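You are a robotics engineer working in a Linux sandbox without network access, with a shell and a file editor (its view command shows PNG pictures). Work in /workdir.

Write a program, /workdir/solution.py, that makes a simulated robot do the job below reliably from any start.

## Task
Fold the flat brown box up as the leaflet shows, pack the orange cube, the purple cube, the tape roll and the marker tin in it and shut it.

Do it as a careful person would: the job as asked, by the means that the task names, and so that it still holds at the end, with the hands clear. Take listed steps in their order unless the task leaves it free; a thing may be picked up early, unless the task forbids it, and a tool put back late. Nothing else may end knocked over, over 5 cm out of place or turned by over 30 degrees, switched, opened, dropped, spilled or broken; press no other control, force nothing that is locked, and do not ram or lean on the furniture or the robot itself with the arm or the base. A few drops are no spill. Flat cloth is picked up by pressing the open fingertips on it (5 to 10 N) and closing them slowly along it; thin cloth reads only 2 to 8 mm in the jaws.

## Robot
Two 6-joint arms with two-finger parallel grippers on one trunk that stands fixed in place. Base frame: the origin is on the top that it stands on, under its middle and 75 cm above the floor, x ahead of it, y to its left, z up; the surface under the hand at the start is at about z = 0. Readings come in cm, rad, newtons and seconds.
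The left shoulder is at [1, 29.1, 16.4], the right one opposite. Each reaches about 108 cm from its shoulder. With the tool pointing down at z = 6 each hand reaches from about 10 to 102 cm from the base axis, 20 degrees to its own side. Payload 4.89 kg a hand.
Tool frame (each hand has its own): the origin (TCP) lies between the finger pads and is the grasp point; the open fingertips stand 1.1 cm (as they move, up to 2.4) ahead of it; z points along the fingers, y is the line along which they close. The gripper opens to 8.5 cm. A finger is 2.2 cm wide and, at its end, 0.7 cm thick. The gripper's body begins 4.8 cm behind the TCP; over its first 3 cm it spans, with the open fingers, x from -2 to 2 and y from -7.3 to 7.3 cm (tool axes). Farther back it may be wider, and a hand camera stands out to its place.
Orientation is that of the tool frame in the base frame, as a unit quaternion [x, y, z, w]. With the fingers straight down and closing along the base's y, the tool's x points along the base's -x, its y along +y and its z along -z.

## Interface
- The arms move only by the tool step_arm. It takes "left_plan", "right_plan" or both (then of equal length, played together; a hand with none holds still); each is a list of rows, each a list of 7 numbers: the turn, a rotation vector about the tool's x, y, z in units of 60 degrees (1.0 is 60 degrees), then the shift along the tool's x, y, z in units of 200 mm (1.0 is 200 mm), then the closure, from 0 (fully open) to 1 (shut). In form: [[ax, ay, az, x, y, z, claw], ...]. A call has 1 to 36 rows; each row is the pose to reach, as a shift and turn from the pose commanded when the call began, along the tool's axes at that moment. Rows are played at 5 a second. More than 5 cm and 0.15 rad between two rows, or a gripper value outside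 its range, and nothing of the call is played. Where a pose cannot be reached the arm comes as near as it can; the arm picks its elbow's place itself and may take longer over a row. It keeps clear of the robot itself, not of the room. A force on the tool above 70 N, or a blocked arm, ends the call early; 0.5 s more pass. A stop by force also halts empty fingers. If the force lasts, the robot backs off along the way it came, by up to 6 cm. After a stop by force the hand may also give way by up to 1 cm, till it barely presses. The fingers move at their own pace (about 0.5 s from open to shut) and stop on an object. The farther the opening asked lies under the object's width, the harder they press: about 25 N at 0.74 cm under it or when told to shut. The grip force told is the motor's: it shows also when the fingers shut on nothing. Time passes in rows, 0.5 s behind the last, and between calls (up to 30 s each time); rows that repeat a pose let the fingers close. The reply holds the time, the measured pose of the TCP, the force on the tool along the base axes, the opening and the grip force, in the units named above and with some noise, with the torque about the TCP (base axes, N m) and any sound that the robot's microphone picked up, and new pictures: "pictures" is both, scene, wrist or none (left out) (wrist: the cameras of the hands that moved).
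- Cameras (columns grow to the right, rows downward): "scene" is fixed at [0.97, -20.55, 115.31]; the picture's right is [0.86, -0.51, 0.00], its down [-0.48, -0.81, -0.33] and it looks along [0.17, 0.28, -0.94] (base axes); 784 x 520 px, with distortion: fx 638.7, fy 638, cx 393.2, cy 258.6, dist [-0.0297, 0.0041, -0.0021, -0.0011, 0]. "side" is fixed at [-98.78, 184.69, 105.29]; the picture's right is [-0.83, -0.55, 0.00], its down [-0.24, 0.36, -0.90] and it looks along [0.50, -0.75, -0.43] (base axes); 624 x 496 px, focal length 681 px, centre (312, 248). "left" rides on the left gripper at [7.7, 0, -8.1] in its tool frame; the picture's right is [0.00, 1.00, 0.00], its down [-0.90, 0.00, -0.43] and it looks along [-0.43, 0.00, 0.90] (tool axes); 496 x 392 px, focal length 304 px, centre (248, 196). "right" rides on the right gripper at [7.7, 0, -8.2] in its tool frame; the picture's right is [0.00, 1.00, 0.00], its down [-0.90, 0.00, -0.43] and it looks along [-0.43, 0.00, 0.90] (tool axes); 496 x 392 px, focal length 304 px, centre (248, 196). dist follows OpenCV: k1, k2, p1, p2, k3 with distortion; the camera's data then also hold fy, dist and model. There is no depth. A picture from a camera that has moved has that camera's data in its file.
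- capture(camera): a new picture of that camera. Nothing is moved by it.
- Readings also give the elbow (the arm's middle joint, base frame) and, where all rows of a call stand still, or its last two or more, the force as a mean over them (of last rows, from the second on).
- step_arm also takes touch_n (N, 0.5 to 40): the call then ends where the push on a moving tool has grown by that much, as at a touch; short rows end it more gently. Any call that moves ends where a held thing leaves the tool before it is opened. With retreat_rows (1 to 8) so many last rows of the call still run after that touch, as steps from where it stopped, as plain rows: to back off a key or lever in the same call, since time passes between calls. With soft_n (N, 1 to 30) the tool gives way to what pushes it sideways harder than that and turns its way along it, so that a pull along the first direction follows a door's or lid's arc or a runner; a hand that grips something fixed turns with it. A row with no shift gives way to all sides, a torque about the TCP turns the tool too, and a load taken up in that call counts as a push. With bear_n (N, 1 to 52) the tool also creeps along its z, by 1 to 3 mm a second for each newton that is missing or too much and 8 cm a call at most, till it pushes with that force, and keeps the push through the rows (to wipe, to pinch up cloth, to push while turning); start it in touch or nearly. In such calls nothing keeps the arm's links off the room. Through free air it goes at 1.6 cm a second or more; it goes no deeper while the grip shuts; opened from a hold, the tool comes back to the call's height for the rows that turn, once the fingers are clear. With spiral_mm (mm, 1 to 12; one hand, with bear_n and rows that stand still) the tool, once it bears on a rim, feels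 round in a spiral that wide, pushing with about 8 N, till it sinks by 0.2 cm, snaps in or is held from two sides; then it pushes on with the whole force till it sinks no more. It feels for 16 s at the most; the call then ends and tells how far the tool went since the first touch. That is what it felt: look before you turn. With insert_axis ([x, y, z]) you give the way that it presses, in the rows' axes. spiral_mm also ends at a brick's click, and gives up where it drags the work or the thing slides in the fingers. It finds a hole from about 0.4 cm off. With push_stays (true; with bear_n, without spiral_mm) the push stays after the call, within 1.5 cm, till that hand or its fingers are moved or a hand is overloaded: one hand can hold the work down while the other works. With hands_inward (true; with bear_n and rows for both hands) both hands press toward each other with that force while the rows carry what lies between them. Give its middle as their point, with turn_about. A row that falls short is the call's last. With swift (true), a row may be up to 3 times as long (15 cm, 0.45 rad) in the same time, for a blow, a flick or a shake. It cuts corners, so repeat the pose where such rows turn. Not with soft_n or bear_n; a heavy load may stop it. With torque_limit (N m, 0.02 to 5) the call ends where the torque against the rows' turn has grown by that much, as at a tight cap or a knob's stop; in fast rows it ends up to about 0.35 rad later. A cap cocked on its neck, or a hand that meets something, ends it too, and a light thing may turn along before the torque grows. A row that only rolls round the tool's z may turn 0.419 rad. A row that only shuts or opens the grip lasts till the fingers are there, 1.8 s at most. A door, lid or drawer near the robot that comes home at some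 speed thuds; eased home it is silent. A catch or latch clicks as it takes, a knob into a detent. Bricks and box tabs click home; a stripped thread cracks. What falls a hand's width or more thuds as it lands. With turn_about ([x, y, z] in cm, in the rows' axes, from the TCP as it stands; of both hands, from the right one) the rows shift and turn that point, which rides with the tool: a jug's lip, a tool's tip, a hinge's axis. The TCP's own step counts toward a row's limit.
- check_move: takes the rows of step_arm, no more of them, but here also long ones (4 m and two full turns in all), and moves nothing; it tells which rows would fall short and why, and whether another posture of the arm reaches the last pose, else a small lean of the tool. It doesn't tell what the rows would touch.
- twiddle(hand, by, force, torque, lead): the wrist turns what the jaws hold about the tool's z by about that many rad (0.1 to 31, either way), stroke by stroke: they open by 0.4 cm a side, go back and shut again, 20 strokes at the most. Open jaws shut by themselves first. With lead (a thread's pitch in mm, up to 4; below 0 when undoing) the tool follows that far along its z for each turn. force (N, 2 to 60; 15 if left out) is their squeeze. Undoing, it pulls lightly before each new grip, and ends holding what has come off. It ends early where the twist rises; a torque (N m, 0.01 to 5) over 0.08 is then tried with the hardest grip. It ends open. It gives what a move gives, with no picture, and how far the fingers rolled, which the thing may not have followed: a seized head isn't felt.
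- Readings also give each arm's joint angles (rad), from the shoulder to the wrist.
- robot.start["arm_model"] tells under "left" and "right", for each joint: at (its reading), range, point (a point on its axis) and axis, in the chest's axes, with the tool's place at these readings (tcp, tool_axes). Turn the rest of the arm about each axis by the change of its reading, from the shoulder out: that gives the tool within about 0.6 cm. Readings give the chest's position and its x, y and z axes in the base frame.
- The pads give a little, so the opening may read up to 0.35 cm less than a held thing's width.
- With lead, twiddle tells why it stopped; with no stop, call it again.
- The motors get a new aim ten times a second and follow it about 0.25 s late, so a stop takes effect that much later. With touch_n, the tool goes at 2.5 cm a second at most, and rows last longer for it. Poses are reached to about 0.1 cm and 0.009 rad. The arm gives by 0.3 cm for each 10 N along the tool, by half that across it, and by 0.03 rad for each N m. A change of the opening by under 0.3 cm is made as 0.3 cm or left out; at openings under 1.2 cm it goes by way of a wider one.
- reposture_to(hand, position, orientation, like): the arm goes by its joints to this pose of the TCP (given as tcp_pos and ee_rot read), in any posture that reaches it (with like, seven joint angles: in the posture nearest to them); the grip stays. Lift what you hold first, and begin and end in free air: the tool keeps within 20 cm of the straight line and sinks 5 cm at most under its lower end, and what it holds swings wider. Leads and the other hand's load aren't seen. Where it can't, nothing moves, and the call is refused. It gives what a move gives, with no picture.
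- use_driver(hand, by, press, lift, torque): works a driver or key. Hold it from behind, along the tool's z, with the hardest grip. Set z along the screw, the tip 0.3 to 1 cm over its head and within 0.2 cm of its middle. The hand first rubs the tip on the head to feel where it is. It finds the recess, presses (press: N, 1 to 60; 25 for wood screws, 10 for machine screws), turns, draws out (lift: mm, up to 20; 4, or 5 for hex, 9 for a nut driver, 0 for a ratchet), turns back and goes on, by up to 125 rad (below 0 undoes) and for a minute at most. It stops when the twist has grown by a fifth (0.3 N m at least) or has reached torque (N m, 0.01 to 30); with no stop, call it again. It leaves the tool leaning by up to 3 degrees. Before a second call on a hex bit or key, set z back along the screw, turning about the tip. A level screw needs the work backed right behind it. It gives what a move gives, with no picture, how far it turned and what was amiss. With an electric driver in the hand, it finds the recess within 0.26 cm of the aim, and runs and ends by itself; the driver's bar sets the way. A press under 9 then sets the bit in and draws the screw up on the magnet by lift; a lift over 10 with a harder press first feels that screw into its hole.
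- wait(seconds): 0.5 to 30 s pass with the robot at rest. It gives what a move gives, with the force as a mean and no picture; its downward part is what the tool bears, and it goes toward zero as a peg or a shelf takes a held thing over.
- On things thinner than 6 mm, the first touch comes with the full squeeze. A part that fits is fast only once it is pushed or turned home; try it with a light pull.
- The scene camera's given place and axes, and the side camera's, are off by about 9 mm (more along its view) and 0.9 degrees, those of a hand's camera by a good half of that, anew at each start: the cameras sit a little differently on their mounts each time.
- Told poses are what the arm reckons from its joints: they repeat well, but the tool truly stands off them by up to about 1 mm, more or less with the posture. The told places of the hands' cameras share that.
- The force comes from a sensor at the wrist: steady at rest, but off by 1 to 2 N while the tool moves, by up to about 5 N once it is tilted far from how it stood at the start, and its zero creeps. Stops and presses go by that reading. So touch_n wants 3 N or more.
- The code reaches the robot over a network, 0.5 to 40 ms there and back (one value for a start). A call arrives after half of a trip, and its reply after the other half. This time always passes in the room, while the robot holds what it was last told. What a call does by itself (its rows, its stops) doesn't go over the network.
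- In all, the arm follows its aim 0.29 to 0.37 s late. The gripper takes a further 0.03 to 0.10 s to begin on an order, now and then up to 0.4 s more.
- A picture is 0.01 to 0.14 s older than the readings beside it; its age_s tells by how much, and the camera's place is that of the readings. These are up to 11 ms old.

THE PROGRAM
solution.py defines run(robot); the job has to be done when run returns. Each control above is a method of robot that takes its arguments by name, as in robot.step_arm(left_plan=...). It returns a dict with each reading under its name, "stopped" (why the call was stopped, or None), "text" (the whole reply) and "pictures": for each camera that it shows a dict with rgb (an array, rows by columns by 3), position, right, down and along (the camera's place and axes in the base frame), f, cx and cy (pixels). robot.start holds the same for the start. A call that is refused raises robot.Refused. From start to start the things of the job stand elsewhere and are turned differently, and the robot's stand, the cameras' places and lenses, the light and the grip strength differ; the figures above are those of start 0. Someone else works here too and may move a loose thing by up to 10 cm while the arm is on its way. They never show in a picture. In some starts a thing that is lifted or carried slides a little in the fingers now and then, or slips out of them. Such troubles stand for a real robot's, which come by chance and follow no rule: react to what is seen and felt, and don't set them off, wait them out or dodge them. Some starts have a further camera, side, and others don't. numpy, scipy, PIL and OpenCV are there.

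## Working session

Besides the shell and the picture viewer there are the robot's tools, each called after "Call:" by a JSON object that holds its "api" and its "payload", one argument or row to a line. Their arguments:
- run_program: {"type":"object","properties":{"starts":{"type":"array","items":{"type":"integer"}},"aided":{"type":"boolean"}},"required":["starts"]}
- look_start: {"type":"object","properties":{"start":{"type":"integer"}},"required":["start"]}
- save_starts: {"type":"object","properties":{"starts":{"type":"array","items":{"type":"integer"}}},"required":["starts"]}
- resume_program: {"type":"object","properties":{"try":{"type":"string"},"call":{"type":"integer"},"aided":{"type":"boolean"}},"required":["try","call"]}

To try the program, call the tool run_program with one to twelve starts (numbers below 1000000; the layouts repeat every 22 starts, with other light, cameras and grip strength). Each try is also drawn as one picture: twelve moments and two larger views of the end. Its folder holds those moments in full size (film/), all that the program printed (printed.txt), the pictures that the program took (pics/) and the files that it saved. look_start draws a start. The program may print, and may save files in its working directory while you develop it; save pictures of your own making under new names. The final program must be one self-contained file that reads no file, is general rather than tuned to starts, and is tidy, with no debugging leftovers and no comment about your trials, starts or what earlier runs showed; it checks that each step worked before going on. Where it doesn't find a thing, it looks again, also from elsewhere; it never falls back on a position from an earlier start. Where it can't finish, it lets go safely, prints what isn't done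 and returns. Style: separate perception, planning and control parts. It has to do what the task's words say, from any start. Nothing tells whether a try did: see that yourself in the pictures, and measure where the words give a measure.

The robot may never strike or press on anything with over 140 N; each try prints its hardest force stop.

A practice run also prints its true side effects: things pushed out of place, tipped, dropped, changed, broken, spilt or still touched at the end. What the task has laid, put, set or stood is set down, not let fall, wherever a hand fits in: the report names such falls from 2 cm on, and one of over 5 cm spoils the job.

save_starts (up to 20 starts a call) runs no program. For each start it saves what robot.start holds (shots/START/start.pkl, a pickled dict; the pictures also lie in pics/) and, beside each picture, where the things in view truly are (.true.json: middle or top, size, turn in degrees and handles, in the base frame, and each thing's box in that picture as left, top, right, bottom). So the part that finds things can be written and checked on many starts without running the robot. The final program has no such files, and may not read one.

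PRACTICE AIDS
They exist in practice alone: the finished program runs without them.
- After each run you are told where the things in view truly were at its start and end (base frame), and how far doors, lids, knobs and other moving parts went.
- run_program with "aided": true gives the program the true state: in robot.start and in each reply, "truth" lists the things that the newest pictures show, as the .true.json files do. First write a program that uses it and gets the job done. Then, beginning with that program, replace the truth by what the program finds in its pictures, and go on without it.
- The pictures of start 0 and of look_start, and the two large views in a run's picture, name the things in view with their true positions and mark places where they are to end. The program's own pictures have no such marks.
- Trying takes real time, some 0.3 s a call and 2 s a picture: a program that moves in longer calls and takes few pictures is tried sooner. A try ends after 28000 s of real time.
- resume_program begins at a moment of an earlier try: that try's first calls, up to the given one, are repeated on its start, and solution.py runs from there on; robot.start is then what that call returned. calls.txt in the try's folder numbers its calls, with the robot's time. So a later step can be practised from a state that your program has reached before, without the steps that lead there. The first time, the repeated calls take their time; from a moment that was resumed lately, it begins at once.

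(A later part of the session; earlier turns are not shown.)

```bash
cd /workdir && (OMP_NUM_THREADS=1 timeout 500 python3 dev/kin.py body,lid,rest 15 3 > /tmp/kin_a.txt 2>&1 &) ; (OMP_NUM_THREADS=1 timeout 500 python3 dev/kin.py body,lid,rest 1 4 > /tmp/kin_b.txt 2>&1 &) ; cat src/00_head.py src/10_geometry.py
```

```text
"""Fold the flat box as its leaflet shows, pack the four goods in it and shut it.

Parts: geometry, models, perception, planning, control, and the job's steps.
Lengths are in cm, forces in N, joint angles in rad and all other angles in degrees.
"""
import re
from collections import namedtuple
from contextlib import suppress
from dataclasses import dataclass, field, replace
from functools import lru_cache, partial
from itertools import product

import cv2
import numpy as np
from scipy import ndimage, sparse
from scipy.sparse.csgraph import dijkstra
from scipy.spatial.transform import Rotation


# ======================================================================================
# Geometry
# ======================================================================================
X, Y, Z = np.eye(3)
HANDS = ("left", "right")


class Failed(Exception):
    """A step of the job did not work."""


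class FellShort(Failed):
    """The robot did not take a hand all the way to a pose."""


def other(hand):
    return HANDS[hand == "left"]


def unit(v):
    v = np.asarray(v, float)
    return v / np.linalg.norm(v, axis=-1, keepdims=True)


def wrap(deg, period=360.0):
    return (deg + period / 2) % period - period / 2


def heading(deg):
    return np.array([np.cos(np.radians(deg)), np.sin(np.radians(deg)), 0.0])


def turn(axis, deg):
    """Rotation matrix about a unit axis."""
    k = np.array([[0, -axis[2], axis[1]], [axis[2], 0, -axis[0]], [-axis[1], axis[0], 0]], float)
    a = np.radians(deg)
    return np.eye(3) + np.sin(a) * k + (1 - np.cos(a)) * k @ k


def pose(p=(0, 0, 0), R=np.eye(3)):
    T = np.eye(4)
    T[:3, :3], T[:3, 3] = R, p
    return T


def planar(x, y, yaw):
    return pose((x, y, 0), turn(Z, yaw))


def yaw_of(T):
    return np.degrees(np.arctan2(T[1, 0], T[0, 0]))


def hinge(point, axis, deg):
    R = turn(axis, deg)
    return pose(point - R @ point, R)


def apply(T, points):
    return np.asarray(points, float) @ T[:3, :3].T + T[:3, 3]


def apply_all(Ts, points):
    """The points under each of several transforms."""
    return points @ np.swapaxes(Ts[..., :3, :3], -1, -2) + Ts[..., None, :3, 3]


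def shifted(T, by):
    T = np.array(T)
    T[..., :3, 3] += by
    return T


def blend(A, B, share):
    """The pose that lies this share of the way from A to B."""
    spin = Rotation.from_matrix(A[:3, :3].T @ B[:3, :3]).as_rotvec()
    return pose(A[:3, 3] + share * (B - A)[:3, 3], A[:3, :3] @ Rotation.from_rotvec(share * spin).as_matrix())


def gap(A, B):
    """Distance (cm) and angle (rad) between two poses."""
    cos = (np.trace(A[:3, :3].T @ B[:3, :3]) - 1) / 2
    return np.linalg.norm((A - B)[:3, 3]), np.arccos(np.clip(cos, -1, 1))


def upright(facing, lean=0.0, toward=0.0):
    """Fingers down, the hand camera on the side `facing`, the wrist leaning to the side `toward`."""
    return turn(heading(toward + 90), lean) @ turn(Z, facing) @ np.diag([1.0, -1.0, -1.0])


# ======================================================================================
# Models: the arms
# ======================================================================================
MIRROR = {"left": -1.0, "right": 1.0}
SHOULDER = {"left": np.array([6.0, 42.0, 16.4]), "right": np.array([6.0, -42.0, 16.4])}
UPPER_ARM, FOREARM, WRIST_LINK, TOOL_LENGTH = 42.5, 39.2, 10.0, 24.2
SHOULDER_OUT, ELBOW_IN, WRIST_OUT = 13.8, 13.1, 12.7
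JOINT_LOW = np.array([-2.9, -1.6, 0.3, -1.1, 0.35, -3.03])
JOINT_HIGH = np.array([2.9, 1.9, 2.76, 4.7, 2.8, 3.03])
FULL_OPENING = 8.5


def opening(claw):
    return FULL_OPENING * (1 - claw)


def claw_for(width):
    return float(np.clip(1 - width / FULL_OPENING, 0, 1))


def tip_ahead(claw):
    """How far the fingertips stand ahead of the TCP."""
    return np.interp(claw, [0, 0.25, 0.5, 0.75, 1], [1.1, 1.7, 2.12, 2.33, 2.36])


def at_tip(point, R, claw=1.0, finger=0):
    """The TCP pose that puts the end of one finger (+1, -1), or the middle of both (0), at a point."""
    offset = [0, finger * (opening(claw) / 2 + 0.35), tip_ahead(claw)]
    return pose(np.asarray(point, float) - R @ offset, R)


def joints_for(hand, poses):
    """Joint angles for TCP poses (elbow up, wrist not flipped); NaN where there are none."""
    s, side_step = MIRROR[hand], SHOULDER_OUT - ELBOW_IN + WRIST_OUT
    x, t = poses[..., :3, 0], poses[..., :3, 2]
    r = poses[..., :3, 3] - TOOL_LENGTH * t - SHOULDER[hand]
    dot = lambda a, b: (a * b).sum(-1)
    with np.errstate(invalid="ignore"):
        phi = np.arctan2(r[..., 1], r[..., 0]) - s * np.arcsin(side_step / np.hypot(r[..., 0], r[..., 1]))
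        phi = (phi + np.pi) % (2 * np.pi) - np.pi
        u = np.stack([np.cos(phi), np.sin(phi), 0 * phi], -1)
        psi = np.arctan2(-dot(t, u), -t[..., 2])
        d = u * np.cos(psi)[..., None] - Z * np.sin(psi)[..., None]
        out, up = dot(r, u) - WRIST_LINK * np.cos(psi), r[..., 2] + WRIST_LINK * np.sin(psi)
        elbow = np.arccos((out ** 2 + up ** 2 - UPPER_ARM ** 2 - FOREARM ** 2) / (2 * UPPER_ARM * FOREARM))
        lift = np.arctan2(out, up) - np.arctan2(FOREARM * np.sin(elbow), UPPER_ARM + FOREARM * np.cos(elbow))
        bend = np.arccos(s * (t[..., 1] * u[..., 0] - t[..., 0] * u[..., 1]))
        roll = s * np.arctan2(dot(np.cross(-d, x), t), dot(-d, x))
    return np.stack([s * phi, lift, elbow, lift + elbow - psi, bend, roll], -1)


def arm_frame(hand, q):
    """The vectors that the arm's links run along: shoulder point, up, the joints' common axis, upper
    arm, forearm, wrist link, and the tool's x, y and z."""
    s = MIRROR[hand]
    sin, cos = (lambda a: np.sin(a)[..., None]), (lambda a: np.cos(a)[..., None])
    phi, fore, psi = s * q[..., 0], q[..., 1] + q[..., 2], q[..., 1] + q[..., 2] - q[..., 3]
    u, a = X * cos(phi) + Y * sin(phi), s * (Y * cos(phi) - X * sin(phi))
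    d = u * cos(psi) - Z * sin(psi)
    t = a * cos(q[..., 4]) - (u * sin(psi) + Z * cos(psi)) * sin(q[..., 4])
    x = -d * cos(q[..., 5]) - s * np.cross(t, d) * sin(q[..., 5])
    return np.stack([SHOULDER[hand] + 0 * u, Z + 0 * u, a, u * sin(q[..., 1]) + Z * cos(q[..., 1]),
                     u * sin(fore) + Z * cos(fore), d, x, np.cross(t, x), t], -2)


TCP_MIX = np.array([1, 0, SHOULDER_OUT - ELBOW_IN + WRIST_OUT, UPPER_ARM, FOREARM, WRIST_LINK, 0, 0, TOOL_LENGTH])


def tcp_for(hand, q):
    frame = arm_frame(hand, q)
    T = np.zeros(q.shape[:-1] + (4, 4))
    T[..., :3, :3], T[..., :3, 3], T[..., 3, 3] = np.swapaxes(frame[..., 6:, :], -1, -2), TCP_MIX @ frame, 1
    return T


@lru_cache(None)
def ball_model(claw):
    """The arm as balls: their middles as mixes of arm_frame's vectors, their radii and their parts."""
    inner, wrist = SHOULDER_OUT - ELBOW_IN, TCP_MIX[2]
    balls = [("base", 7.0, 1, z, 0, 0, 0, 0, 0, 0, 0) for z in (-11, -5, 1)]
    balls += [("shoulder", 6.0, 1, 0, a, 0, 0, 0, 0, 0, 0) for a in (7, 11.5, 15.8)]
    balls += [("upper", 5.0, 1, 0, SHOULDER_OUT, h, 0, 0, 0, 0, 0) for h in np.linspace(6, 38, 8)]
    balls += [("elbow", 5.7, 1, 0, a, UPPER_ARM, 0, 0, 0, 0, 0) for a in (2.5, 8.5, 14.5)]
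    balls += [("fore", 4.0, 1, 0, inner, UPPER_ARM, h, 0, 0, 0, 0) for h in np.linspace(5, FOREARM, 9)]
    balls += [("wrist", 4.1, 1, 0, inner + a, UPPER_ARM, FOREARM, 0, 0, 0, 0) for a in (-2, 2, 6, 10)]
    balls += [("wrist", 4.1, 1, 0, wrist, UPPER_ARM, FOREARM, d, 0, 0, 0) for d in (-1, 3, 7, 11)]
    balls += [("wrist", 4.1, 1, 0, wrist, UPPER_ARM, FOREARM, WRIST_LINK, 0, 0, t) for t in (-2, 4)]
    half, tip, knuckle = opening(claw) / 2, tip_ahead(claw), 6.0 - claw
    hand = [("hand", 3.9, 0, 0, z) for z in (-16.5, -13.3, -10.3)]
    hand += [("hand", 1.9, 8.2, 0, -9.2), ("hand", 1.0, 5.5, 0, -10.5), ("hand", 1.9, -3.7, 0, -9.2),
             ("hand", 2.0, 0, 0, -6.6)]
    for s in (1, -1):
        hand += [("hand", 1.8, 0, s * knuckle, -6.6), ("hand", 2.0, 0, s * 2.8, -6.6),
                 ("hand", 1.6, 0, s * (half + 1.8 + knuckle) / 2, (tip - 11.8) / 2),
                 ("link", 1.6, 0, s * (half + 1.6), tip - 5.2),
                 ("pad", 1.1, 0, s * (half + 0.5), tip - 2.9), ("pad", 1.0, 0, s * (half + 0.4), tip - 1.0)]
    balls += [(part, r, *TCP_MIX[:6], x, y, TOOL_LENGTH + z) for part, r, x, y, z in hand]
    return np.array([b[2:] for b in balls], float), np.array([b[1] for b in balls]), np.array([b[0] for b in balls])


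RADII, PARTS = ball_model(0.0)[1:]
HEAVY = np.isin(PARTS, ("base", "shoulder", "upper"))
GRIPPER = np.isin(PARTS, ("hand", "link", "pad"))
CUFF = np.isin(range(len(PARTS)), np.argmax(PARTS == "wrist") - np.arange(2))  # where the forearm meets the wrist
GUARD = RADII + 2.0 * HEAVY + 1.3 * CUFF + 0.5 * np.isin(PARTS, ("upper", "wrist"))  # what the robot keeps from its own links
GIRTH = RADII + 1.8 * (PARTS == "fore")  # what the furniture has to keep from them
BULK = GIRTH + 2.7 * HEAVY  # and the box


def balls_of(hand, q, claw):
    return ball_model(round(float(claw), 2))[0] @ arm_frame(hand, q)


def gripper_balls(poses, claw):
    return apply_all(poses, ball_model(round(float(claw), 2))[0][GRIPPER, 6:] - TOOL_LENGTH * Z)


def ball_gaps(A, ra, B, rb):
    """The least gap between two sets of balls; leading axes broadcast."""
    A, B = A.astype(np.float32), B.astype(np.float32)
    gaps = A @ np.swapaxes(-2 * B, -1, -2)
    gaps += (A * A).sum(-1)[..., :, None]
    gaps += (B * B).sum(-1)[..., None, :] + 0.01
    np.sqrt(gaps, out=gaps)
    gaps -= (ra[:, None] + rb).astype(np.float32)
    return gaps.min((-1, -2))


POST = [((-0.5, 0, 0), (-0.5, 0, 1), 5.4), ((-9, 0, 9), (2.5, 0, 9), 3.0), ((0, 0, 10), (-24, 0, 100), 2.6)]
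POST_FOOTPRINT = [POST[0], ((-9, 0, 0.5), (2.5, 0, 0.5), 3.0)]
FEET = {hand: SHOULDER[hand] + np.outer([-11, -5, 1], Z) for hand in HANDS}
TABLE_REAR = -5.0  # the table reaches at least as far back as the post's foot


def arm_feet(radius):
    return [(foot[0] - 9 * Z, foot[2], radius) for foot in FEET.values()]


def rod_distance(points, rods):
    """Distance to the nearest of some round rods (two ends and a radius each)."""
    distances = []
    for a, b, radius in rods:
        offset, axis = points - np.array(a), np.subtract(b, a)
        offset = offset - np.clip(offset @ axis / (axis @ axis), 0, 1)[..., None] * axis
        distances.append(np.sqrt(np.einsum("...i,...i", offset, offset)) - radius)
    return np.min(distances, axis=0)


# ======================================================================================
# Models: the box, in its own frame (x to its right, y toward the lid, z up from the table)
# ======================================================================================
CARD = 0.3


def mirrored(half):
    return list(half) + [(-x, y) for x, y in reversed(half)]


def box_panels():
    """Each panel's parent, a point on its crease, the crease's axis and its outline when flat."""
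    panels = {
        "floor": (None, (0, 0), X, mirrored([(9.4, -9.9), (9.4, 9.9)])),
        "front": ("floor", (0, -9.9), -X, mirrored([(9.4, -14.9), (9.4, -9.9)])),
        "rim": ("front", (0, -14.9), -X, mirrored([(9.05, -15.55), (9.05, -14.9)])),
        "inner": ("rim", (0, -15.55), -X, mirrored([(8.8, -20.35), (9.05, -15.55)])),
        "back": ("floor", (0, 9.9), X, mirrored([(9.25, 9.9), (9.25, 15.0)])),
        "lid": ("back", (0, 15.0), X, mirrored([(8.85, 15.0), (8.85, 33.7)])),
        "flap": ("lid", (0, 33.7), X, mirrored([(8.4, 33.7), (7.35, 37.75)])),
    }
    for s, name in ((1, "right"), (-1, "left")):
        flip = lambda points, sy=1: [(s * x, sy * y) for x, y in points]
        ear = [(9.65, 9.55), (14.25, 9.55), (14.25, 13.6), (13.3, 15.4), (9.65, 15.4)]
        wing = [(8.85, 15.3), (10.05, 15.8), (11.05, 16.8), (12.05, 18.3), (12.9, 20.0), (12.9, 31.1), (8.85, 32.8)]
        panels[name + " side"] = ("floor", (9.4 * s, 0), -s * Y, flip([(9.4, -9.7), (14.4, -9.7), (14.4, 9.7), (9.4, 9.7)]))
        panels[name + " front ear"] = (name + " side", (0, -9.55), -X, flip(ear, -1))
        panels[name + " back ear"] = (name + " side", (0, 9.55), X, flip(ear))
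        panels[name + " wing"] = ("lid", (8.85 * s, 0), -s * Y, flip(wing))
    return {name: Panel(parent, np.array([*point, CARD / 2]), axis, np.array(outline))
            for name, (parent, point, axis, outline) in panels.items()}


Panel = namedtuple("Panel", "parent point axis outline")
PANELS = box_panels()
SIDES, EARS, WINGS = ([name for name in PANELS if name.endswith(kind)] for kind in ("side", "ear", "wing"))


def panel_frame(name, angles):
    """The transform from the flat blank to where this panel is with the creases at these angles."""
    panel = PANELS[name]
    if panel.parent is None:
        return np.eye(4)
    return panel_frame(panel.parent, angles) @ hinge(panel.point, panel.axis, angles.get(name, 0.0))


def raised_blocks(angles):
    """The panels that are off the table, as blocks: (pose of the middle, half sizes)."""
    blocks = {}
    for name, panel in PANELS.items():
        low, high, frame = panel.outline.min(0), panel.outline.max(0), panel_frame(name, angles)
        if not np.allclose(frame, np.eye(4), atol=0.1):
            blocks[name] = frame @ pose([*(low + high) / 2, CARD / 2]), np.array([*(high - low) / 2, CARD / 2])
    return blocks


def edge_points(outline, spacing, z):
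    """Points along a closed outline."""
    corners = np.column_stack([outline, np.full(len(outline), z)])
    return np.concatenate([np.linspace(a, b, int(np.linalg.norm(b - a) / spacing) + 1, endpoint=False)
                           for a, b in zip(corners, np.roll(corners, -1, 0))])


def box_points(angles):
    return np.concatenate([apply(panel_frame(name, angles), edge_points(panel.outline, 1.2, CARD / 2))
                           for name, panel in PANELS.items()])


def block_distance(points, block):
    T, half = block
    over = np.abs((points - T[..., None, :3, 3]) @ T[..., :3, :3]) - half
    outside = np.maximum(over, 0)
    return np.sqrt(np.einsum("...i,...i", outside, outside)) + np.minimum(over.max(-1), 0)


def blocks_distance(points, blocks):
    distance = np.full(points.shape[:-1], 99.0)
    for block in blocks:
        distance = np.minimum(distance, block_distance(points, block))
    return distance


# The leaflet's stand, in its own frame: x from the middle of its foot away from the reader.
LEAFLET_WIDTH, LEAFLET_DEPTH, LEAFLET_HEIGHT = 42.0, 19.3, 26.5
LEAFLET_UP, LEAFLET_FACE = turn(Y, 30) @ Z, turn(Y, 30) @ -X
LEAFLET_SOLID = np.concatenate([edge_points(np.array([(x0, -22.5), (x0, 22.5), (x1, 22.5), (x1, -22.5)]), 4.0, z)
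                                for z, x0, x1 in ((0, -1.0, 20.3), (27.5, 14.5, 20.3))])
TRAY_SIZE, TRAY_RIM = np.array([21.0, 24.0]), 1.3
GOODS_LEVEL = 0.35  # the height of the tray's floor and of the box's

# A good's frame has its origin under its middle. `period` is the turn after which it looks the same.
Good = namedtuple("Good", "width height radius period")
GOODS = {"orange cube": Good(3.4, 3.4, 2.3, 90), "purple cube": Good(3.4, 3.4, 2.3, 90),
         "tape roll": Good(5.0, 1.9, 2.6, 30), "marker tin": Good(4.9, 2.9, 2.5, 30)}


def leaflet_distance(points, leaflet):
    local = (points - leaflet[:3, 3]) @ leaflet[:3, :3]
    section = np.maximum.reduce([local @ LEAFLET_FACE, -local[..., 0], local[..., 0] - LEAFLET_DEPTH,
                                 local[..., 2] - LEAFLET_HEIGHT])
    beside = np.abs(local[..., 1]) - LEAFLET_WIDTH / 2
    return np.hypot(np.maximum(section, 0), np.maximum(beside, 0)) + np.minimum(np.maximum(section, beside), 0)


def tray_distance(points, tray):
    """Distance to the tray's rim."""
    local = np.abs((points - tray[:3, 3]) @ tray[:3, :3])
    aside = np.abs((local[..., :2] - TRAY_SIZE / 2 + 0.3).max(-1)) - 0.3
    return np.hypot(np.maximum(aside, 0), np.maximum(local[..., 2] - TRAY_RIM, 0))


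def goods_distance(points, goods):
    """Distance to the nearest of some goods, given as their poses by name."""
    distance = np.full(points.shape[:-1], 99.0)
    for name, T in goods.items():
        offset = points - T[:3, 3]
        aside, above = np.hypot(offset[..., 0], offset[..., 1]) - GOODS[name].radius, offset[..., 2] - GOODS[name].height
        distance = np.minimum(distance, np.where(above > 0, np.hypot(np.maximum(aside, 0), above), aside))
    return distance
```

```bash
cd /workdir && cat src/20_perception.py src/30_motion.py
```

```text
# ======================================================================================
# Perception: pictures
# ======================================================================================
POST_BALLS = np.concatenate([np.linspace([*a, radius], [*b, radius], 2 + int(np.linalg.norm(np.subtract(b, a)) / 2.5))
                             for a, b, radius in POST])


def hidden_by(eye, points, balls, radii):
    """Which points lie behind some ball as seen from each eye."""
    rays, offsets = points - eye[..., None, :], balls - eye[..., None, :]
    lengths = np.linalg.norm(rays, axis=-1)[..., None]
    along = rays @ np.swapaxes(offsets, -1, -2) / lengths
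    aside = (offsets ** 2).sum(-1)[..., None, :] - along ** 2
    return ((aside < radii ** 2) & (along > 2.5) & (along < lengths)).any(-1)


def grown(mask, pixels):
    """A mask grown, or shrunk, by so many pixels."""
    disc = cv2.getStructuringElement(cv2.MORPH_ELLIPSE, (2 * abs(pixels) + 1,) * 2)
    return (cv2.dilate if pixels > 0 else cv2.erode)(mask.astype(np.uint8), disc) > 0


class Sight:
    """A picture from a hand's camera: its pose, its colours against the table's, and what the robot hides."""

    def __init__(self, hand, picture, mount, arm_balls, neutral=None):
        self.hand, rgb = hand, picture["rgb"]
        self.pose = pose(picture["position"], np.column_stack([picture[k] for k in ("right", "down", "along")])) @ mount
        self.f, self.centre = picture["f"], np.array([picture["cx"], picture["cy"]], np.float32)
        if picture.get("dist") is not None:
            lens = lambda fy: np.array([[self.f, 0, self.centre[0]], [0, fy, self.centre[1]], [0, 0, 1]])
            rgb = cv2.undistort(rgb, lens(picture["fy"]), np.array(picture["dist"], float), None, lens(self.f))
        self.hidden = self.robot_mask(rgb.shape[:2], arm_balls)
        red, green, blue = np.moveaxis(np.log(cv2.GaussianBlur(rgb.astype(np.float32), (0, 0), 0.8) + 4), -1, 0)
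        light, tints = (red + green + blue) / 3, np.array([red - blue, green - (red + blue) / 2])
        white = np.percentile(light[~self.hidden], 85)
        self.neutral = np.median(tints[:, ~self.hidden & (light > white - 0.1)], 1) if neutral is None else neutral
        self.light, (self.warmth, self.greenness) = light - white, tints - self.neutral[:, None, None]

    def robot_mask(self, shape, arm_balls):
        rows, columns = np.mgrid[1.5:shape[0]:4, 1.5:shape[1]:4]
        rays = np.stack([columns - self.centre[0], rows - self.centre[1], self.f + 0 * rows], -1).reshape(-1, 3)
        balls = np.concatenate([*arm_balls, POST_BALLS[:, :3]])
        radii = np.concatenate([RADII + 0.3 + 0.7 * ~GRIPPER] * len(arm_balls) + [POST_BALLS[:, 3] + 1.0])
        mask = hidden_by(self.pose[:3, 3], apply(self.pose, rays), balls, radii).reshape(rows.shape)
        return grown(cv2.resize(mask.astype(np.uint8), shape[::-1], interpolation=cv2.INTER_NEAREST), 4)

    def local(self, points):
        return (points - self.pose[:3, 3]) @ self.pose[:3, :3]

    def pixels(self, local):
        return local[..., :2] * (self.f / np.maximum(local[..., 2:], 0.5)) + self.centre

    def read(self, image, pixels):
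        """The image's values at some pixels; zero beyond its border."""
        padded, at = np.pad(image, 1), np.clip(pixels + 1.5, 0, np.add(image.shape[::-1], 1)).astype(int)
        return padded[at[..., 1], at[..., 0]]

    def shadow(self, solids):
        """The mask that some convex solids cover, each given by points on its edges."""
        mask = np.zeros(self.hidden.shape, np.uint8)
        for points in map(self.local, solids):
            points = points[points[:, 2] > 2]
            if len(points) > 2:
                cv2.fillConvexPoly(mask, cv2.convexHull((4 * self.pixels(points)).round().astype(np.int32)), 1, shift=2)
        return mask > 0

    def evidence(self, mask, unknown=False):
        """+1 where the mask holds, -1 where it does not, and 0 where that cannot be seen."""
        return (2 * mask.astype(np.float32) - 1) * ~(self.hidden | unknown)


# ======================================================================================
# Perception: finding things by their colours
# ======================================================================================
# A pattern is a set of points on and around a thing, each with a sign: whether its colour shows there.
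# A perfect match counts 1; `least` is what a match must count.
Pattern = namedtuple("Pattern", "points signs colour least")


def ring(radii, z, count, square=False):
    """Points on an ellipse or a rectangle."""
    around = np.array([heading(deg)[:2] for deg in np.linspace(0, 360, count, endpoint=False)])
    around = np.clip(around * 1.5, -1, 1) if square else around
    return np.column_stack([around * radii, np.full(count, z)])


def pattern(on, off, colour, least, share=0.5):
    """`share` is the weight of the points on the thing."""
    on, off = np.concatenate(on), np.concatenate(off)
    signs = np.repeat([share / len(on), (share - 1) / len(off)], [len(on), len(off)])
    return Pattern(np.concatenate([on, off]), signs, colour, least)


def leaflet_pattern():
    """The leaflet's four pictures in full brown."""
    board = np.array([-Y, LEAFLET_UP, LEAFLET_FACE])
    prints = [(-9.8, 4.7, 5.2, 3.3), (10.5, 4.5, 3.8, 3.7), (-15.1, 21.6, 4.0, 1.5), (15.6, 14.3, 4.0, 2.1)]
    rings = lambda wider: [(ring(np.add(half, wider), 0, 12) + [u, v, 0]) @ board for u, v, *half in prints]
    return pattern(rings(-1.0), rings(1.2), lambda sight: sight.warmth > 0.3, 0.6)


def cube_pattern(colour):
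    return pattern([ring(1.55, 3.4, 24, True)], [ring(1.0, 3.4, 16, True), ring(2.2, 3.4, 8, True)], colour, 0.5)


def plain_and_pale(sight):
    """Where a sight shows an even, pale surface. Fine print is overlooked."""
    light = cv2.morphologyEx(sight.light, cv2.MORPH_CLOSE, np.ones((7, 7), np.uint8))
    edges = np.hypot(*np.gradient(light)) + 0.5 * np.hypot(*np.gradient(sight.warmth)) > 0.037
    return ~grown(edges, 1) & (sight.light > -0.7) & (np.abs(sight.warmth) < 0.2)


PATTERNS = {
    "leaflet": leaflet_pattern(),
    "tray": pattern([ring(TRAY_SIZE / 2 - 1.2, 0.8, 36, True)], [ring(TRAY_SIZE / 2 + 1.5, 0.8, 36, True)],
                    lambda sight: (sight.warmth < -0.12) & (sight.light < -0.4), 0.6),
    "orange cube": cube_pattern(lambda sight: sight.warmth - 2 * sight.greenness > 0.75),
    "purple cube": cube_pattern(lambda sight: (sight.greenness < -0.17) & (sight.warmth < 0.1)),
    "tape roll": pattern([ring(2.1, 1.9, 16), ring(1.8, 1.9, 16)], [ring(1.1, 1.9, 16), ring(3.0, 1.9, 16)],
                         lambda sight: sight.warmth < -0.6, 0.48, 0.68),
    "marker tin": pattern([ring(2.1, 2.9, 16), ring(1.4, 2.9, 16)], [ring(2.9, 2.9, 16), ring(3.4, 2.9, 16)],
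                          lambda sight: (sight.light > -1.4) & (np.abs(sight.warmth) < 0.17), 0.74),
    "marker tin on the table": pattern([ring(1.8, 2.9, 16), ring(1.0, 2.9, 16)], [ring(2.45, 2.9, 24)], plain_and_pale, 0.73),
}


def lattice_scores(sights, images, points, signs, frame, axes):
    """How well signed points agree with the sights' evidence in each pose of a lattice (x, y, yaw) about a frame."""
    offsets = np.stack(np.meshgrid(axes[0], axes[1], [0], indexing="ij"), -1).reshape(-1, 1, 3)
    scores = np.zeros((len(offsets), len(axes[2])))
    for (sight, image), (k, yaw) in product(zip(sights, images), enumerate(axes[2])):
        turned = sight.local(apply(frame, points @ turn(Z, yaw).T)).astype(np.float32)
        scores[:, k] += sight.read(image, sight.pixels(turned + (offsets @ sight.pose[:3, :3]).astype(np.float32))) @ signs
    return scores.reshape([len(axis) for axis in axes])


def best_poses(sights, images, points, signs, frame, spans, steps, count=1):
    """The poses at the highest peaks of those scores."""
    axes = [step * np.arange(-(span // step), span // step + 1) for span, step in zip(spans, steps)]
    scores = lattice_scores(sights, images, points, signs, frame, axes)
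    peaks = np.argwhere(scores == ndimage.maximum_filter(scores, 5))
    peaks = peaks[np.argsort(-scores[tuple(peaks.T)], kind="stable")[:count]]
    return [shifted(frame, [axes[0][i], axes[1][j], 0]) @ planar(0, 0, axes[2][k]) for i, j, k in peaks]


def find_pattern(sights, name, frame, spans, steps, strictness=1.0):
    """The pose of a thing near a frame, judged by the sights that show that place; None if it is not there."""
    points, signs, colour, least = PATTERNS[name]
    images, best = [sight.evidence(colour(sight)) for sight in sights], (None, strictness * least)
    soft = lambda cm: [cv2.GaussianBlur(image, (0, 0), cm * sight.f / sight.pose[2, 3]) for sight, image in zip(sights, images)]
    for rough in best_poses(sights, soft(steps[0] / 4), points, signs, frame, spans, steps, 3):
        fine = best_poses(sights, soft(steps[0] / 4), points, signs, rough, np.minimum(spans, steps), np.divide(steps, 5))[0]
        values = np.array([sight.read(image, sight.pixels(sight.local(apply(fine, points)))) for sight, image in zip(sights, images)])
        seen = np.abs(values) @ np.abs(signs)
        match = (values @ signs)[seen > 0.6].sum() / max(seen[seen > 0.6].sum(), 0.8)
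        best = max(best, (fine, match), key=lambda entry: entry[1])
    print('   pattern', name, round(best[1], 2))
    return best[0]


# ======================================================================================
# Perception: the box, by its outline against the table
# ======================================================================================
SLABS = {name: np.concatenate([edge_points(panel.outline, 3.0, z) for z in (0, CARD)]) for name, panel in PANELS.items()}
Outline = namedtuple("Outline", "sight evidence distance")
Fit = namedtuple("Fit", "box angles mounts agreement length overlap")


def lineage(name):
    return [name] + lineage(PANELS[name].parent) if name else []


def card_outline(sight, leaflet):
    """Where a sight shows card, and each pixel's signed distance from the card's edge."""
    card = grown(grown(sight.warmth > 0.17, 1), -1)
    unknown = sight.hidden | (sight.shadow([apply(leaflet, LEAFLET_SOLID)]) if leaflet is not None else False)
    card = card[tuple(ndimage.distance_transform_edt(unknown, return_distances=False, return_indices=True))]
    depth = lambda mask: np.clip(cv2.distanceTransform(mask.astype(np.uint8), cv2.DIST_L2, 5) - 0.5, 0, 300)
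    return Outline(sight, sight.evidence(card, unknown), cv2.GaussianBlur(depth(~card) - depth(card), (0, 0), 1.0))


def rim_misfits(outline, slabs):
    """Points on the model's outline in a sight: their places, their panels' numbers, the normals of the planes
    that graze them from the camera, how far they lie outside the card that is seen, and a pixel's size there."""
    sight, edges = outline.sight, [np.zeros((0, 7))]
    for number, corners in enumerate(map(sight.local, slabs)):
        corners = corners[corners[:, 2] > 2]
        if len(corners) > 2:
            hull = corners[cv2.convexHull(sight.pixels(corners).astype(np.float32), returnPoints=False)[:, 0]]
            edges.append(np.column_stack([hull, np.roll(hull, -1, 0) - hull, np.full(len(hull), number)]))
    starts, sides, panels = np.split(np.concatenate(edges), [3, 6], 1)
    planes, counts = np.cross(sides, starts), (np.linalg.norm(sides, axis=1) / 0.5).round().astype(int)
    planes /= np.linalg.norm(planes[:, :2], axis=1, keepdims=True) + 1e-9
    edge = np.repeat(np.arange(len(starts)), counts)
    points = starts[edge] + sides[edge] * ((np.arange(len(edge)) - (np.cumsum(counts) - counts)[edge] + 0.5) / counts[edge])[:, None]
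    kept = np.ones(len(edge), bool)
    for probes, depth in ((points, 0.03), (points + 0.5 * planes[edge] * [1, 1, 0], 0.0)):
        kept &= sight.read(outline.evidence, sight.pixels(probes)) != 0
        kept &= (np.maximum.reduceat(probes @ planes.T, np.unique(panels, return_index=True)[1], 1) > -depth).all(1)
    points, edge, scale = points[kept], edge[kept], points[kept, 2] / sight.f
    misfits = ndimage.map_coordinates(outline.distance, sight.pixels(points).T[::-1], order=1, mode="nearest") * scale
    return apply(sight.pose, points), panels[edge, 0].astype(int), planes[edge] @ sight.pose[:3, :3].T, misfits, scale


def fit_box(outlines, box, angles, spreads, sway=10.0, loose_mounts=False):
    """Fits the box's outline to what is seen. Its pose may change by about `sway`, the creases in `spreads` by
    about so many degrees, and the hand cameras' mounts if they are loose. The card's edge may seem a little off."""
    names, told = list(spreads), [outline.sight.pose for outline in outlines]
    carried = np.array([[name in lineage(panel) for name in names] for panel in PANELS], float)
    priors = np.array([sway, sway, 3 * sway, 0.7, *spreads.values()] + [0.5 if loose_mounts else 1e-6] * 12)
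    x, rad = np.zeros(len(priors)), np.pi / 180
    for reach in (3.0, 3.0, 2.0, 1.5, 1.0, 0.7, 0.5, 0.4, 0.3, 0.25, 0.2, 0.2, 0.2):
        placed = shifted(box, [*x[:2], 0]) @ planar(0, 0, x[2])
        bent = {**angles, **{name: angles[name] + change for name, change in zip(names, x[4:])}}
        mounts = {hand: pose(m[:3], Rotation.from_rotvec(rad * m[3:]).as_matrix()) for hand, m in zip(HANDS, x[-12:].reshape(2, 6))}
        frames = {name: placed @ panel_frame(name, bent) for name in PANELS}
        slabs, rows, misfits = [apply(frames[name], SLABS[name]) for name in PANELS], [], []
        for outline, start in zip(outlines, told):
            eye = outline.sight.pose = start @ mounts[outline.sight.hand]
            points, panels, normals, misfit, scale = rim_misfits(outline, slabs)
            about = lambda point: rad * np.cross(points - point, normals)
            creases = [about(apply(frames[name], PANELS[name].point)) @ frames[name][:3, :3] @ PANELS[name].axis for name in names]
            camera = -np.column_stack([normals @ eye[:3, :3], about(eye[:3, 3]) @ eye[:3, :3]])
            rows.append(np.column_stack([normals[:, :2], about(placed[:3, 3])[:, 2], scale,
                                         np.reshape(creases, (len(names), len(points))).T * carried[panels],
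                                         *(camera * (outline.sight.hand == hand) for hand in HANDS)]))
            misfits.append(misfit + scale * x[3])
        rows, misfits = np.concatenate(rows), np.concatenate(misfits)
        weighted = rows.T / (1 + (misfits / reach) ** 2) ** 2 / max(0.3, reach) ** 2
        x -= np.linalg.solve(weighted @ rows + np.diag(priors ** -2), weighted @ misfits + x / priors ** 2)
    overlap = sum(outline.evidence[outline.sight.shadow(slabs)].sum() for outline in outlines)
    for outline, start in zip(outlines, told):
        outline.sight.pose = start
    card = sum((outline.evidence > 0).sum() for outline in outlines)
    return Fit(placed, bent, mounts, (np.abs(misfits) < 0.35).sum() / max(len(misfits), 1), len(misfits) / 2, overlap / max(card, 1))


def box_candidates(outlines, angles, frame, spans, count):
    """Poses near a frame in which the box would cover much of the card that is seen."""
    points = np.concatenate([apply(panel_frame(name, angles), edge_points(middle + share * (panel.outline - middle), 5.0, CARD))
                             for name, panel in PANELS.items() for middle in [panel.outline.mean(0)]
                             for share in ((0.85, 0.4) if name in ("floor", "lid") else (0.6,))])
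    return best_poses([outline.sight for outline in outlines], [outline.evidence for outline in outlines],
                      points, np.ones(len(points)), frame, spans, (2, 2, 8), count)


# ======================================================================================
# Perception: whatever else stands on the table
# ======================================================================================
class Clutter:
    """A map of the table's taken cells. What stands on them counts as `height` tall."""
    XS, YS = np.arange(-20.0, 100), np.arange(-110.0, 110)

    def __init__(self, taken, height):
        self.height, self.distances = height, np.minimum(ndimage.distance_transform_edt(~taken), 99.0) - 0.5

    def cleared(self, middle, radius):
        """The map with the cells round a place left free."""
        return Clutter((self.distances < 0) & (np.linalg.norm(GROUND - middle, axis=-1) > radius), self.height)

    def distance(self, points):
        cells = np.moveaxis(points[..., :2] - [self.XS[0], self.YS[0]], -1, 0).reshape(2, -1)
        aside = ndimage.map_coordinates(self.distances, cells, order=1, mode="nearest").reshape(points.shape[:-1])
        above = points[..., 2] - self.height
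        return np.where(above > 0, np.hypot(np.maximum(aside, 0), above), aside)


GROUND = np.stack(np.meshgrid(Clutter.XS, Clutter.YS, [0.0], indexing="ij"), -1)[:, :, 0]


def find_clutter(sights, known):
    """Maps the places that sharp edges enclose in most sights of them. `known` are solids that explain theirs."""
    taken, seen = np.zeros((2, *GROUND.shape[:2]))
    for sight in sights:
        light = cv2.GaussianBlur(np.maximum(sight.light, -1.5), (0, 0), 1.2)
        unknown = sight.hidden | grown(sight.shadow(known), 9)
        tape = grown((sight.warmth < -0.6) & (sight.light > -1.2), 7)
        things = ((np.hypot(*np.gradient(light)) > 0.035) | (light < -1.3)) & ~unknown & ~tape
        things = ndimage.binary_fill_holes(grown(things, 5))
        local = sight.local(GROUND)
        weight = sight.read(~unknown, sight.pixels(local)) * (sight.pose[2, 3] / np.linalg.norm(local, axis=-1)) ** 4
        taken, seen = taken + weight * sight.read(things, sight.pixels(local)), seen + weight
    clear_of_robot = (GROUND[..., 0] > TABLE_REAR + 3) & (rod_distance(GROUND, POST_FOOTPRINT + arm_feet(9.0)) > 4.5)
    return Clutter((taken > 0.6 * seen) & (seen > 0.05) & clear_of_robot, 9.0)


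# ======================================================================================
# Planning: free space
# ======================================================================================
FAR_CORNER = np.array([43.0, 60.0])  # beyond it, on either side, the survey does not tell how tall things are


def corner_distance(points):
    return np.linalg.norm(np.maximum(FAR_CORNER - np.stack([points[..., 0], np.abs(points[..., 1])], -1), 0), axis=-1)


@dataclass
class Scene:
    """What is known of the things on the table."""
    box: np.ndarray = None
    angles: dict = field(default_factory=lambda: dict.fromkeys(PANELS, 0.0))
    leaflet: np.ndarray = None
    tray: np.ndarray = None
    clutter: Clutter = Clutter(GROUND[..., 0] > 32, 27.0)  # until the table has been seen
    goods: dict = field(default_factory=dict)  # poses of those outside the box
    packed: dict = field(default_factory=dict)  # poses of those inside, in the box's frame
    slack_wing: str = None
    trust: float = 1.0  # what room between the arms counts for; less when the robot has refused to bring them close

    def forget(self, name):
        self.goods.pop(name, None)
        self.packed.pop(name, None)

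    def furniture_distance(self, points):
        """Distance to all things but the box."""
        distance = np.minimum.reduce([self.clutter.distance(points), goods_distance(points, self.goods), corner_distance(points)])
        if self.tray is not None:
            distance = np.minimum(distance, tray_distance(points, self.tray))
        return distance if self.leaflet is None else np.minimum(distance, leaflet_distance(points, self.leaflet))

    def box_distance(self, points):
        """Distance to the raised panels of the box."""
        blocks = raised_blocks(self.angles).values() if self.box is not None else ()
        return blocks_distance(points, [(self.box @ T, half) for T, half in blocks])


def own_clearance(hand, q, balls):
    """How far an arm is from its joints' ends (1 cm for 0.015 rad), from itself, the other's foot and the post."""
    far, fore = GRIPPER | (PARTS == "wrist"), PARTS == "fore"
    room = np.minimum.reduce([
        np.minimum(q - JOINT_LOW, JOINT_HIGH - q).min(-1) / 0.015,
        ball_gaps(balls[..., far, :], RADII[far], balls[..., HEAVY, :], GUARD[HEAVY] + 0.8),
        ball_gaps(balls[..., GRIPPER, :], RADII[GRIPPER], balls[..., fore, :], RADII[fore] + 0.5),
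        ball_gaps(balls[..., 6:, :], GUARD[6:], FEET[other(hand)], GUARD[:3]),
        (rod_distance(balls[..., 6:, :], POST) - RADII[6:]).min(-1) - 0.5])
    return np.nan_to_num(room, nan=-99.0)


def clearance(scene, hand, q, claw, neighbour=None):
    """The least room around an arm at joint angles q. `neighbour` holds the other arm's balls; room toward
    it counts for less, as the robot refuses moves that bring its arms close."""
    balls = balls_of(hand, q, claw)
    moving = balls[..., 3:, :]
    room = np.minimum(np.minimum(scene.box_distance(moving), moving[..., 2] - CARD) - BULK[3:],
                      scene.furniture_distance(moving) - GIRTH[3:]).min(-1)
    room = np.minimum(room, own_clearance(hand, q, balls))
    if neighbour is not None:
        room = np.minimum(room, 0.6 * ball_gaps(balls, GUARD, neighbour, GUARD))
    return np.nan_to_num(room, nan=-99.0)


def way_up(hand, start, height):
    """The poses by which a hand rises from its start. Near a far corner it first draws back toward its shoulder."""
    outward = unit(arm_frame(hand, joints_for(hand, start))[4] * [1, 1, 0])
    for back in range(0, 26, 2):
        way = shifted([start] * 2, [-back * outward, -back * outward + (height - start[2, 3]) * Z])
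        if (corner_distance(balls_of(hand, joints_for(hand, way), 0.0)) - GIRTH).min() > 1.0:
            break
    return way


def joint_line(a, b, step=0.04):
    return np.linspace(a, b, int(np.abs(b - a).max() / step) + 2)


def find_route(room_at, start, goal, margin, tries=400):
    """Joint-space corners of a free way from start to goal (two trees that grow toward each other).
    The way keeps `margin` of room, less only near ends that have less. Returns None if there is none."""
    rng = np.random.default_rng(0)
    ends = np.array([start, goal])
    end_room = np.minimum(room_at(ends) - 0.25, margin)

    def free_part(a, b):
        line = joint_line(a, b)
        from_ends = np.linalg.norm(line[:, None] - ends, axis=-1)
        needed = np.minimum((end_room + 2.5 * from_ends).min(1), margin)
        blocked = np.flatnonzero(room_at(line) < needed)
        return (line, True) if len(blocked) == 0 else (line[:blocked[0]], False)

    if free_part(start, goal)[1]:
        return [start, goal]
    trees = [[[start]], [[goal]]]
    for k in range(tries):
        target = start + rng.uniform() * (goal - start) + rng.normal(0, 0.25 + 0.5 * k / tries, 6) * [1, 1, 1, 1, 0.6, 2]
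        joined = []
        for tree in trees:
            branch = min(tree, key=lambda way: np.linalg.norm(way[-1] - target))
            line, whole = free_part(branch[-1], target)
            if len(line) > 2:
                tree.append(branch + [line[-1] if whole else line[-2]])
                target = tree[-1][-1]
            joined.append(tree[-1] if len(line) > 2 and (whole or not joined) else None)
        if all(way is not None for way in joined):
            way = joined[0] + joined[1][-2::-1]
            way = way if way[0] is start else way[::-1]
            for _ in range(30):
                dense = np.concatenate([joint_line(a, b, 0.15)[:-1] for a, b in zip(way, way[1:])] + [[goal]])
                i, j = np.sort(rng.integers(len(dense), size=2))
                if j > i + 1 and free_part(dense[i], dense[j])[1]:
                    way = [*dense[:i + 1], *dense[j:]]
            return way
        trees.reverse()
    return None
```

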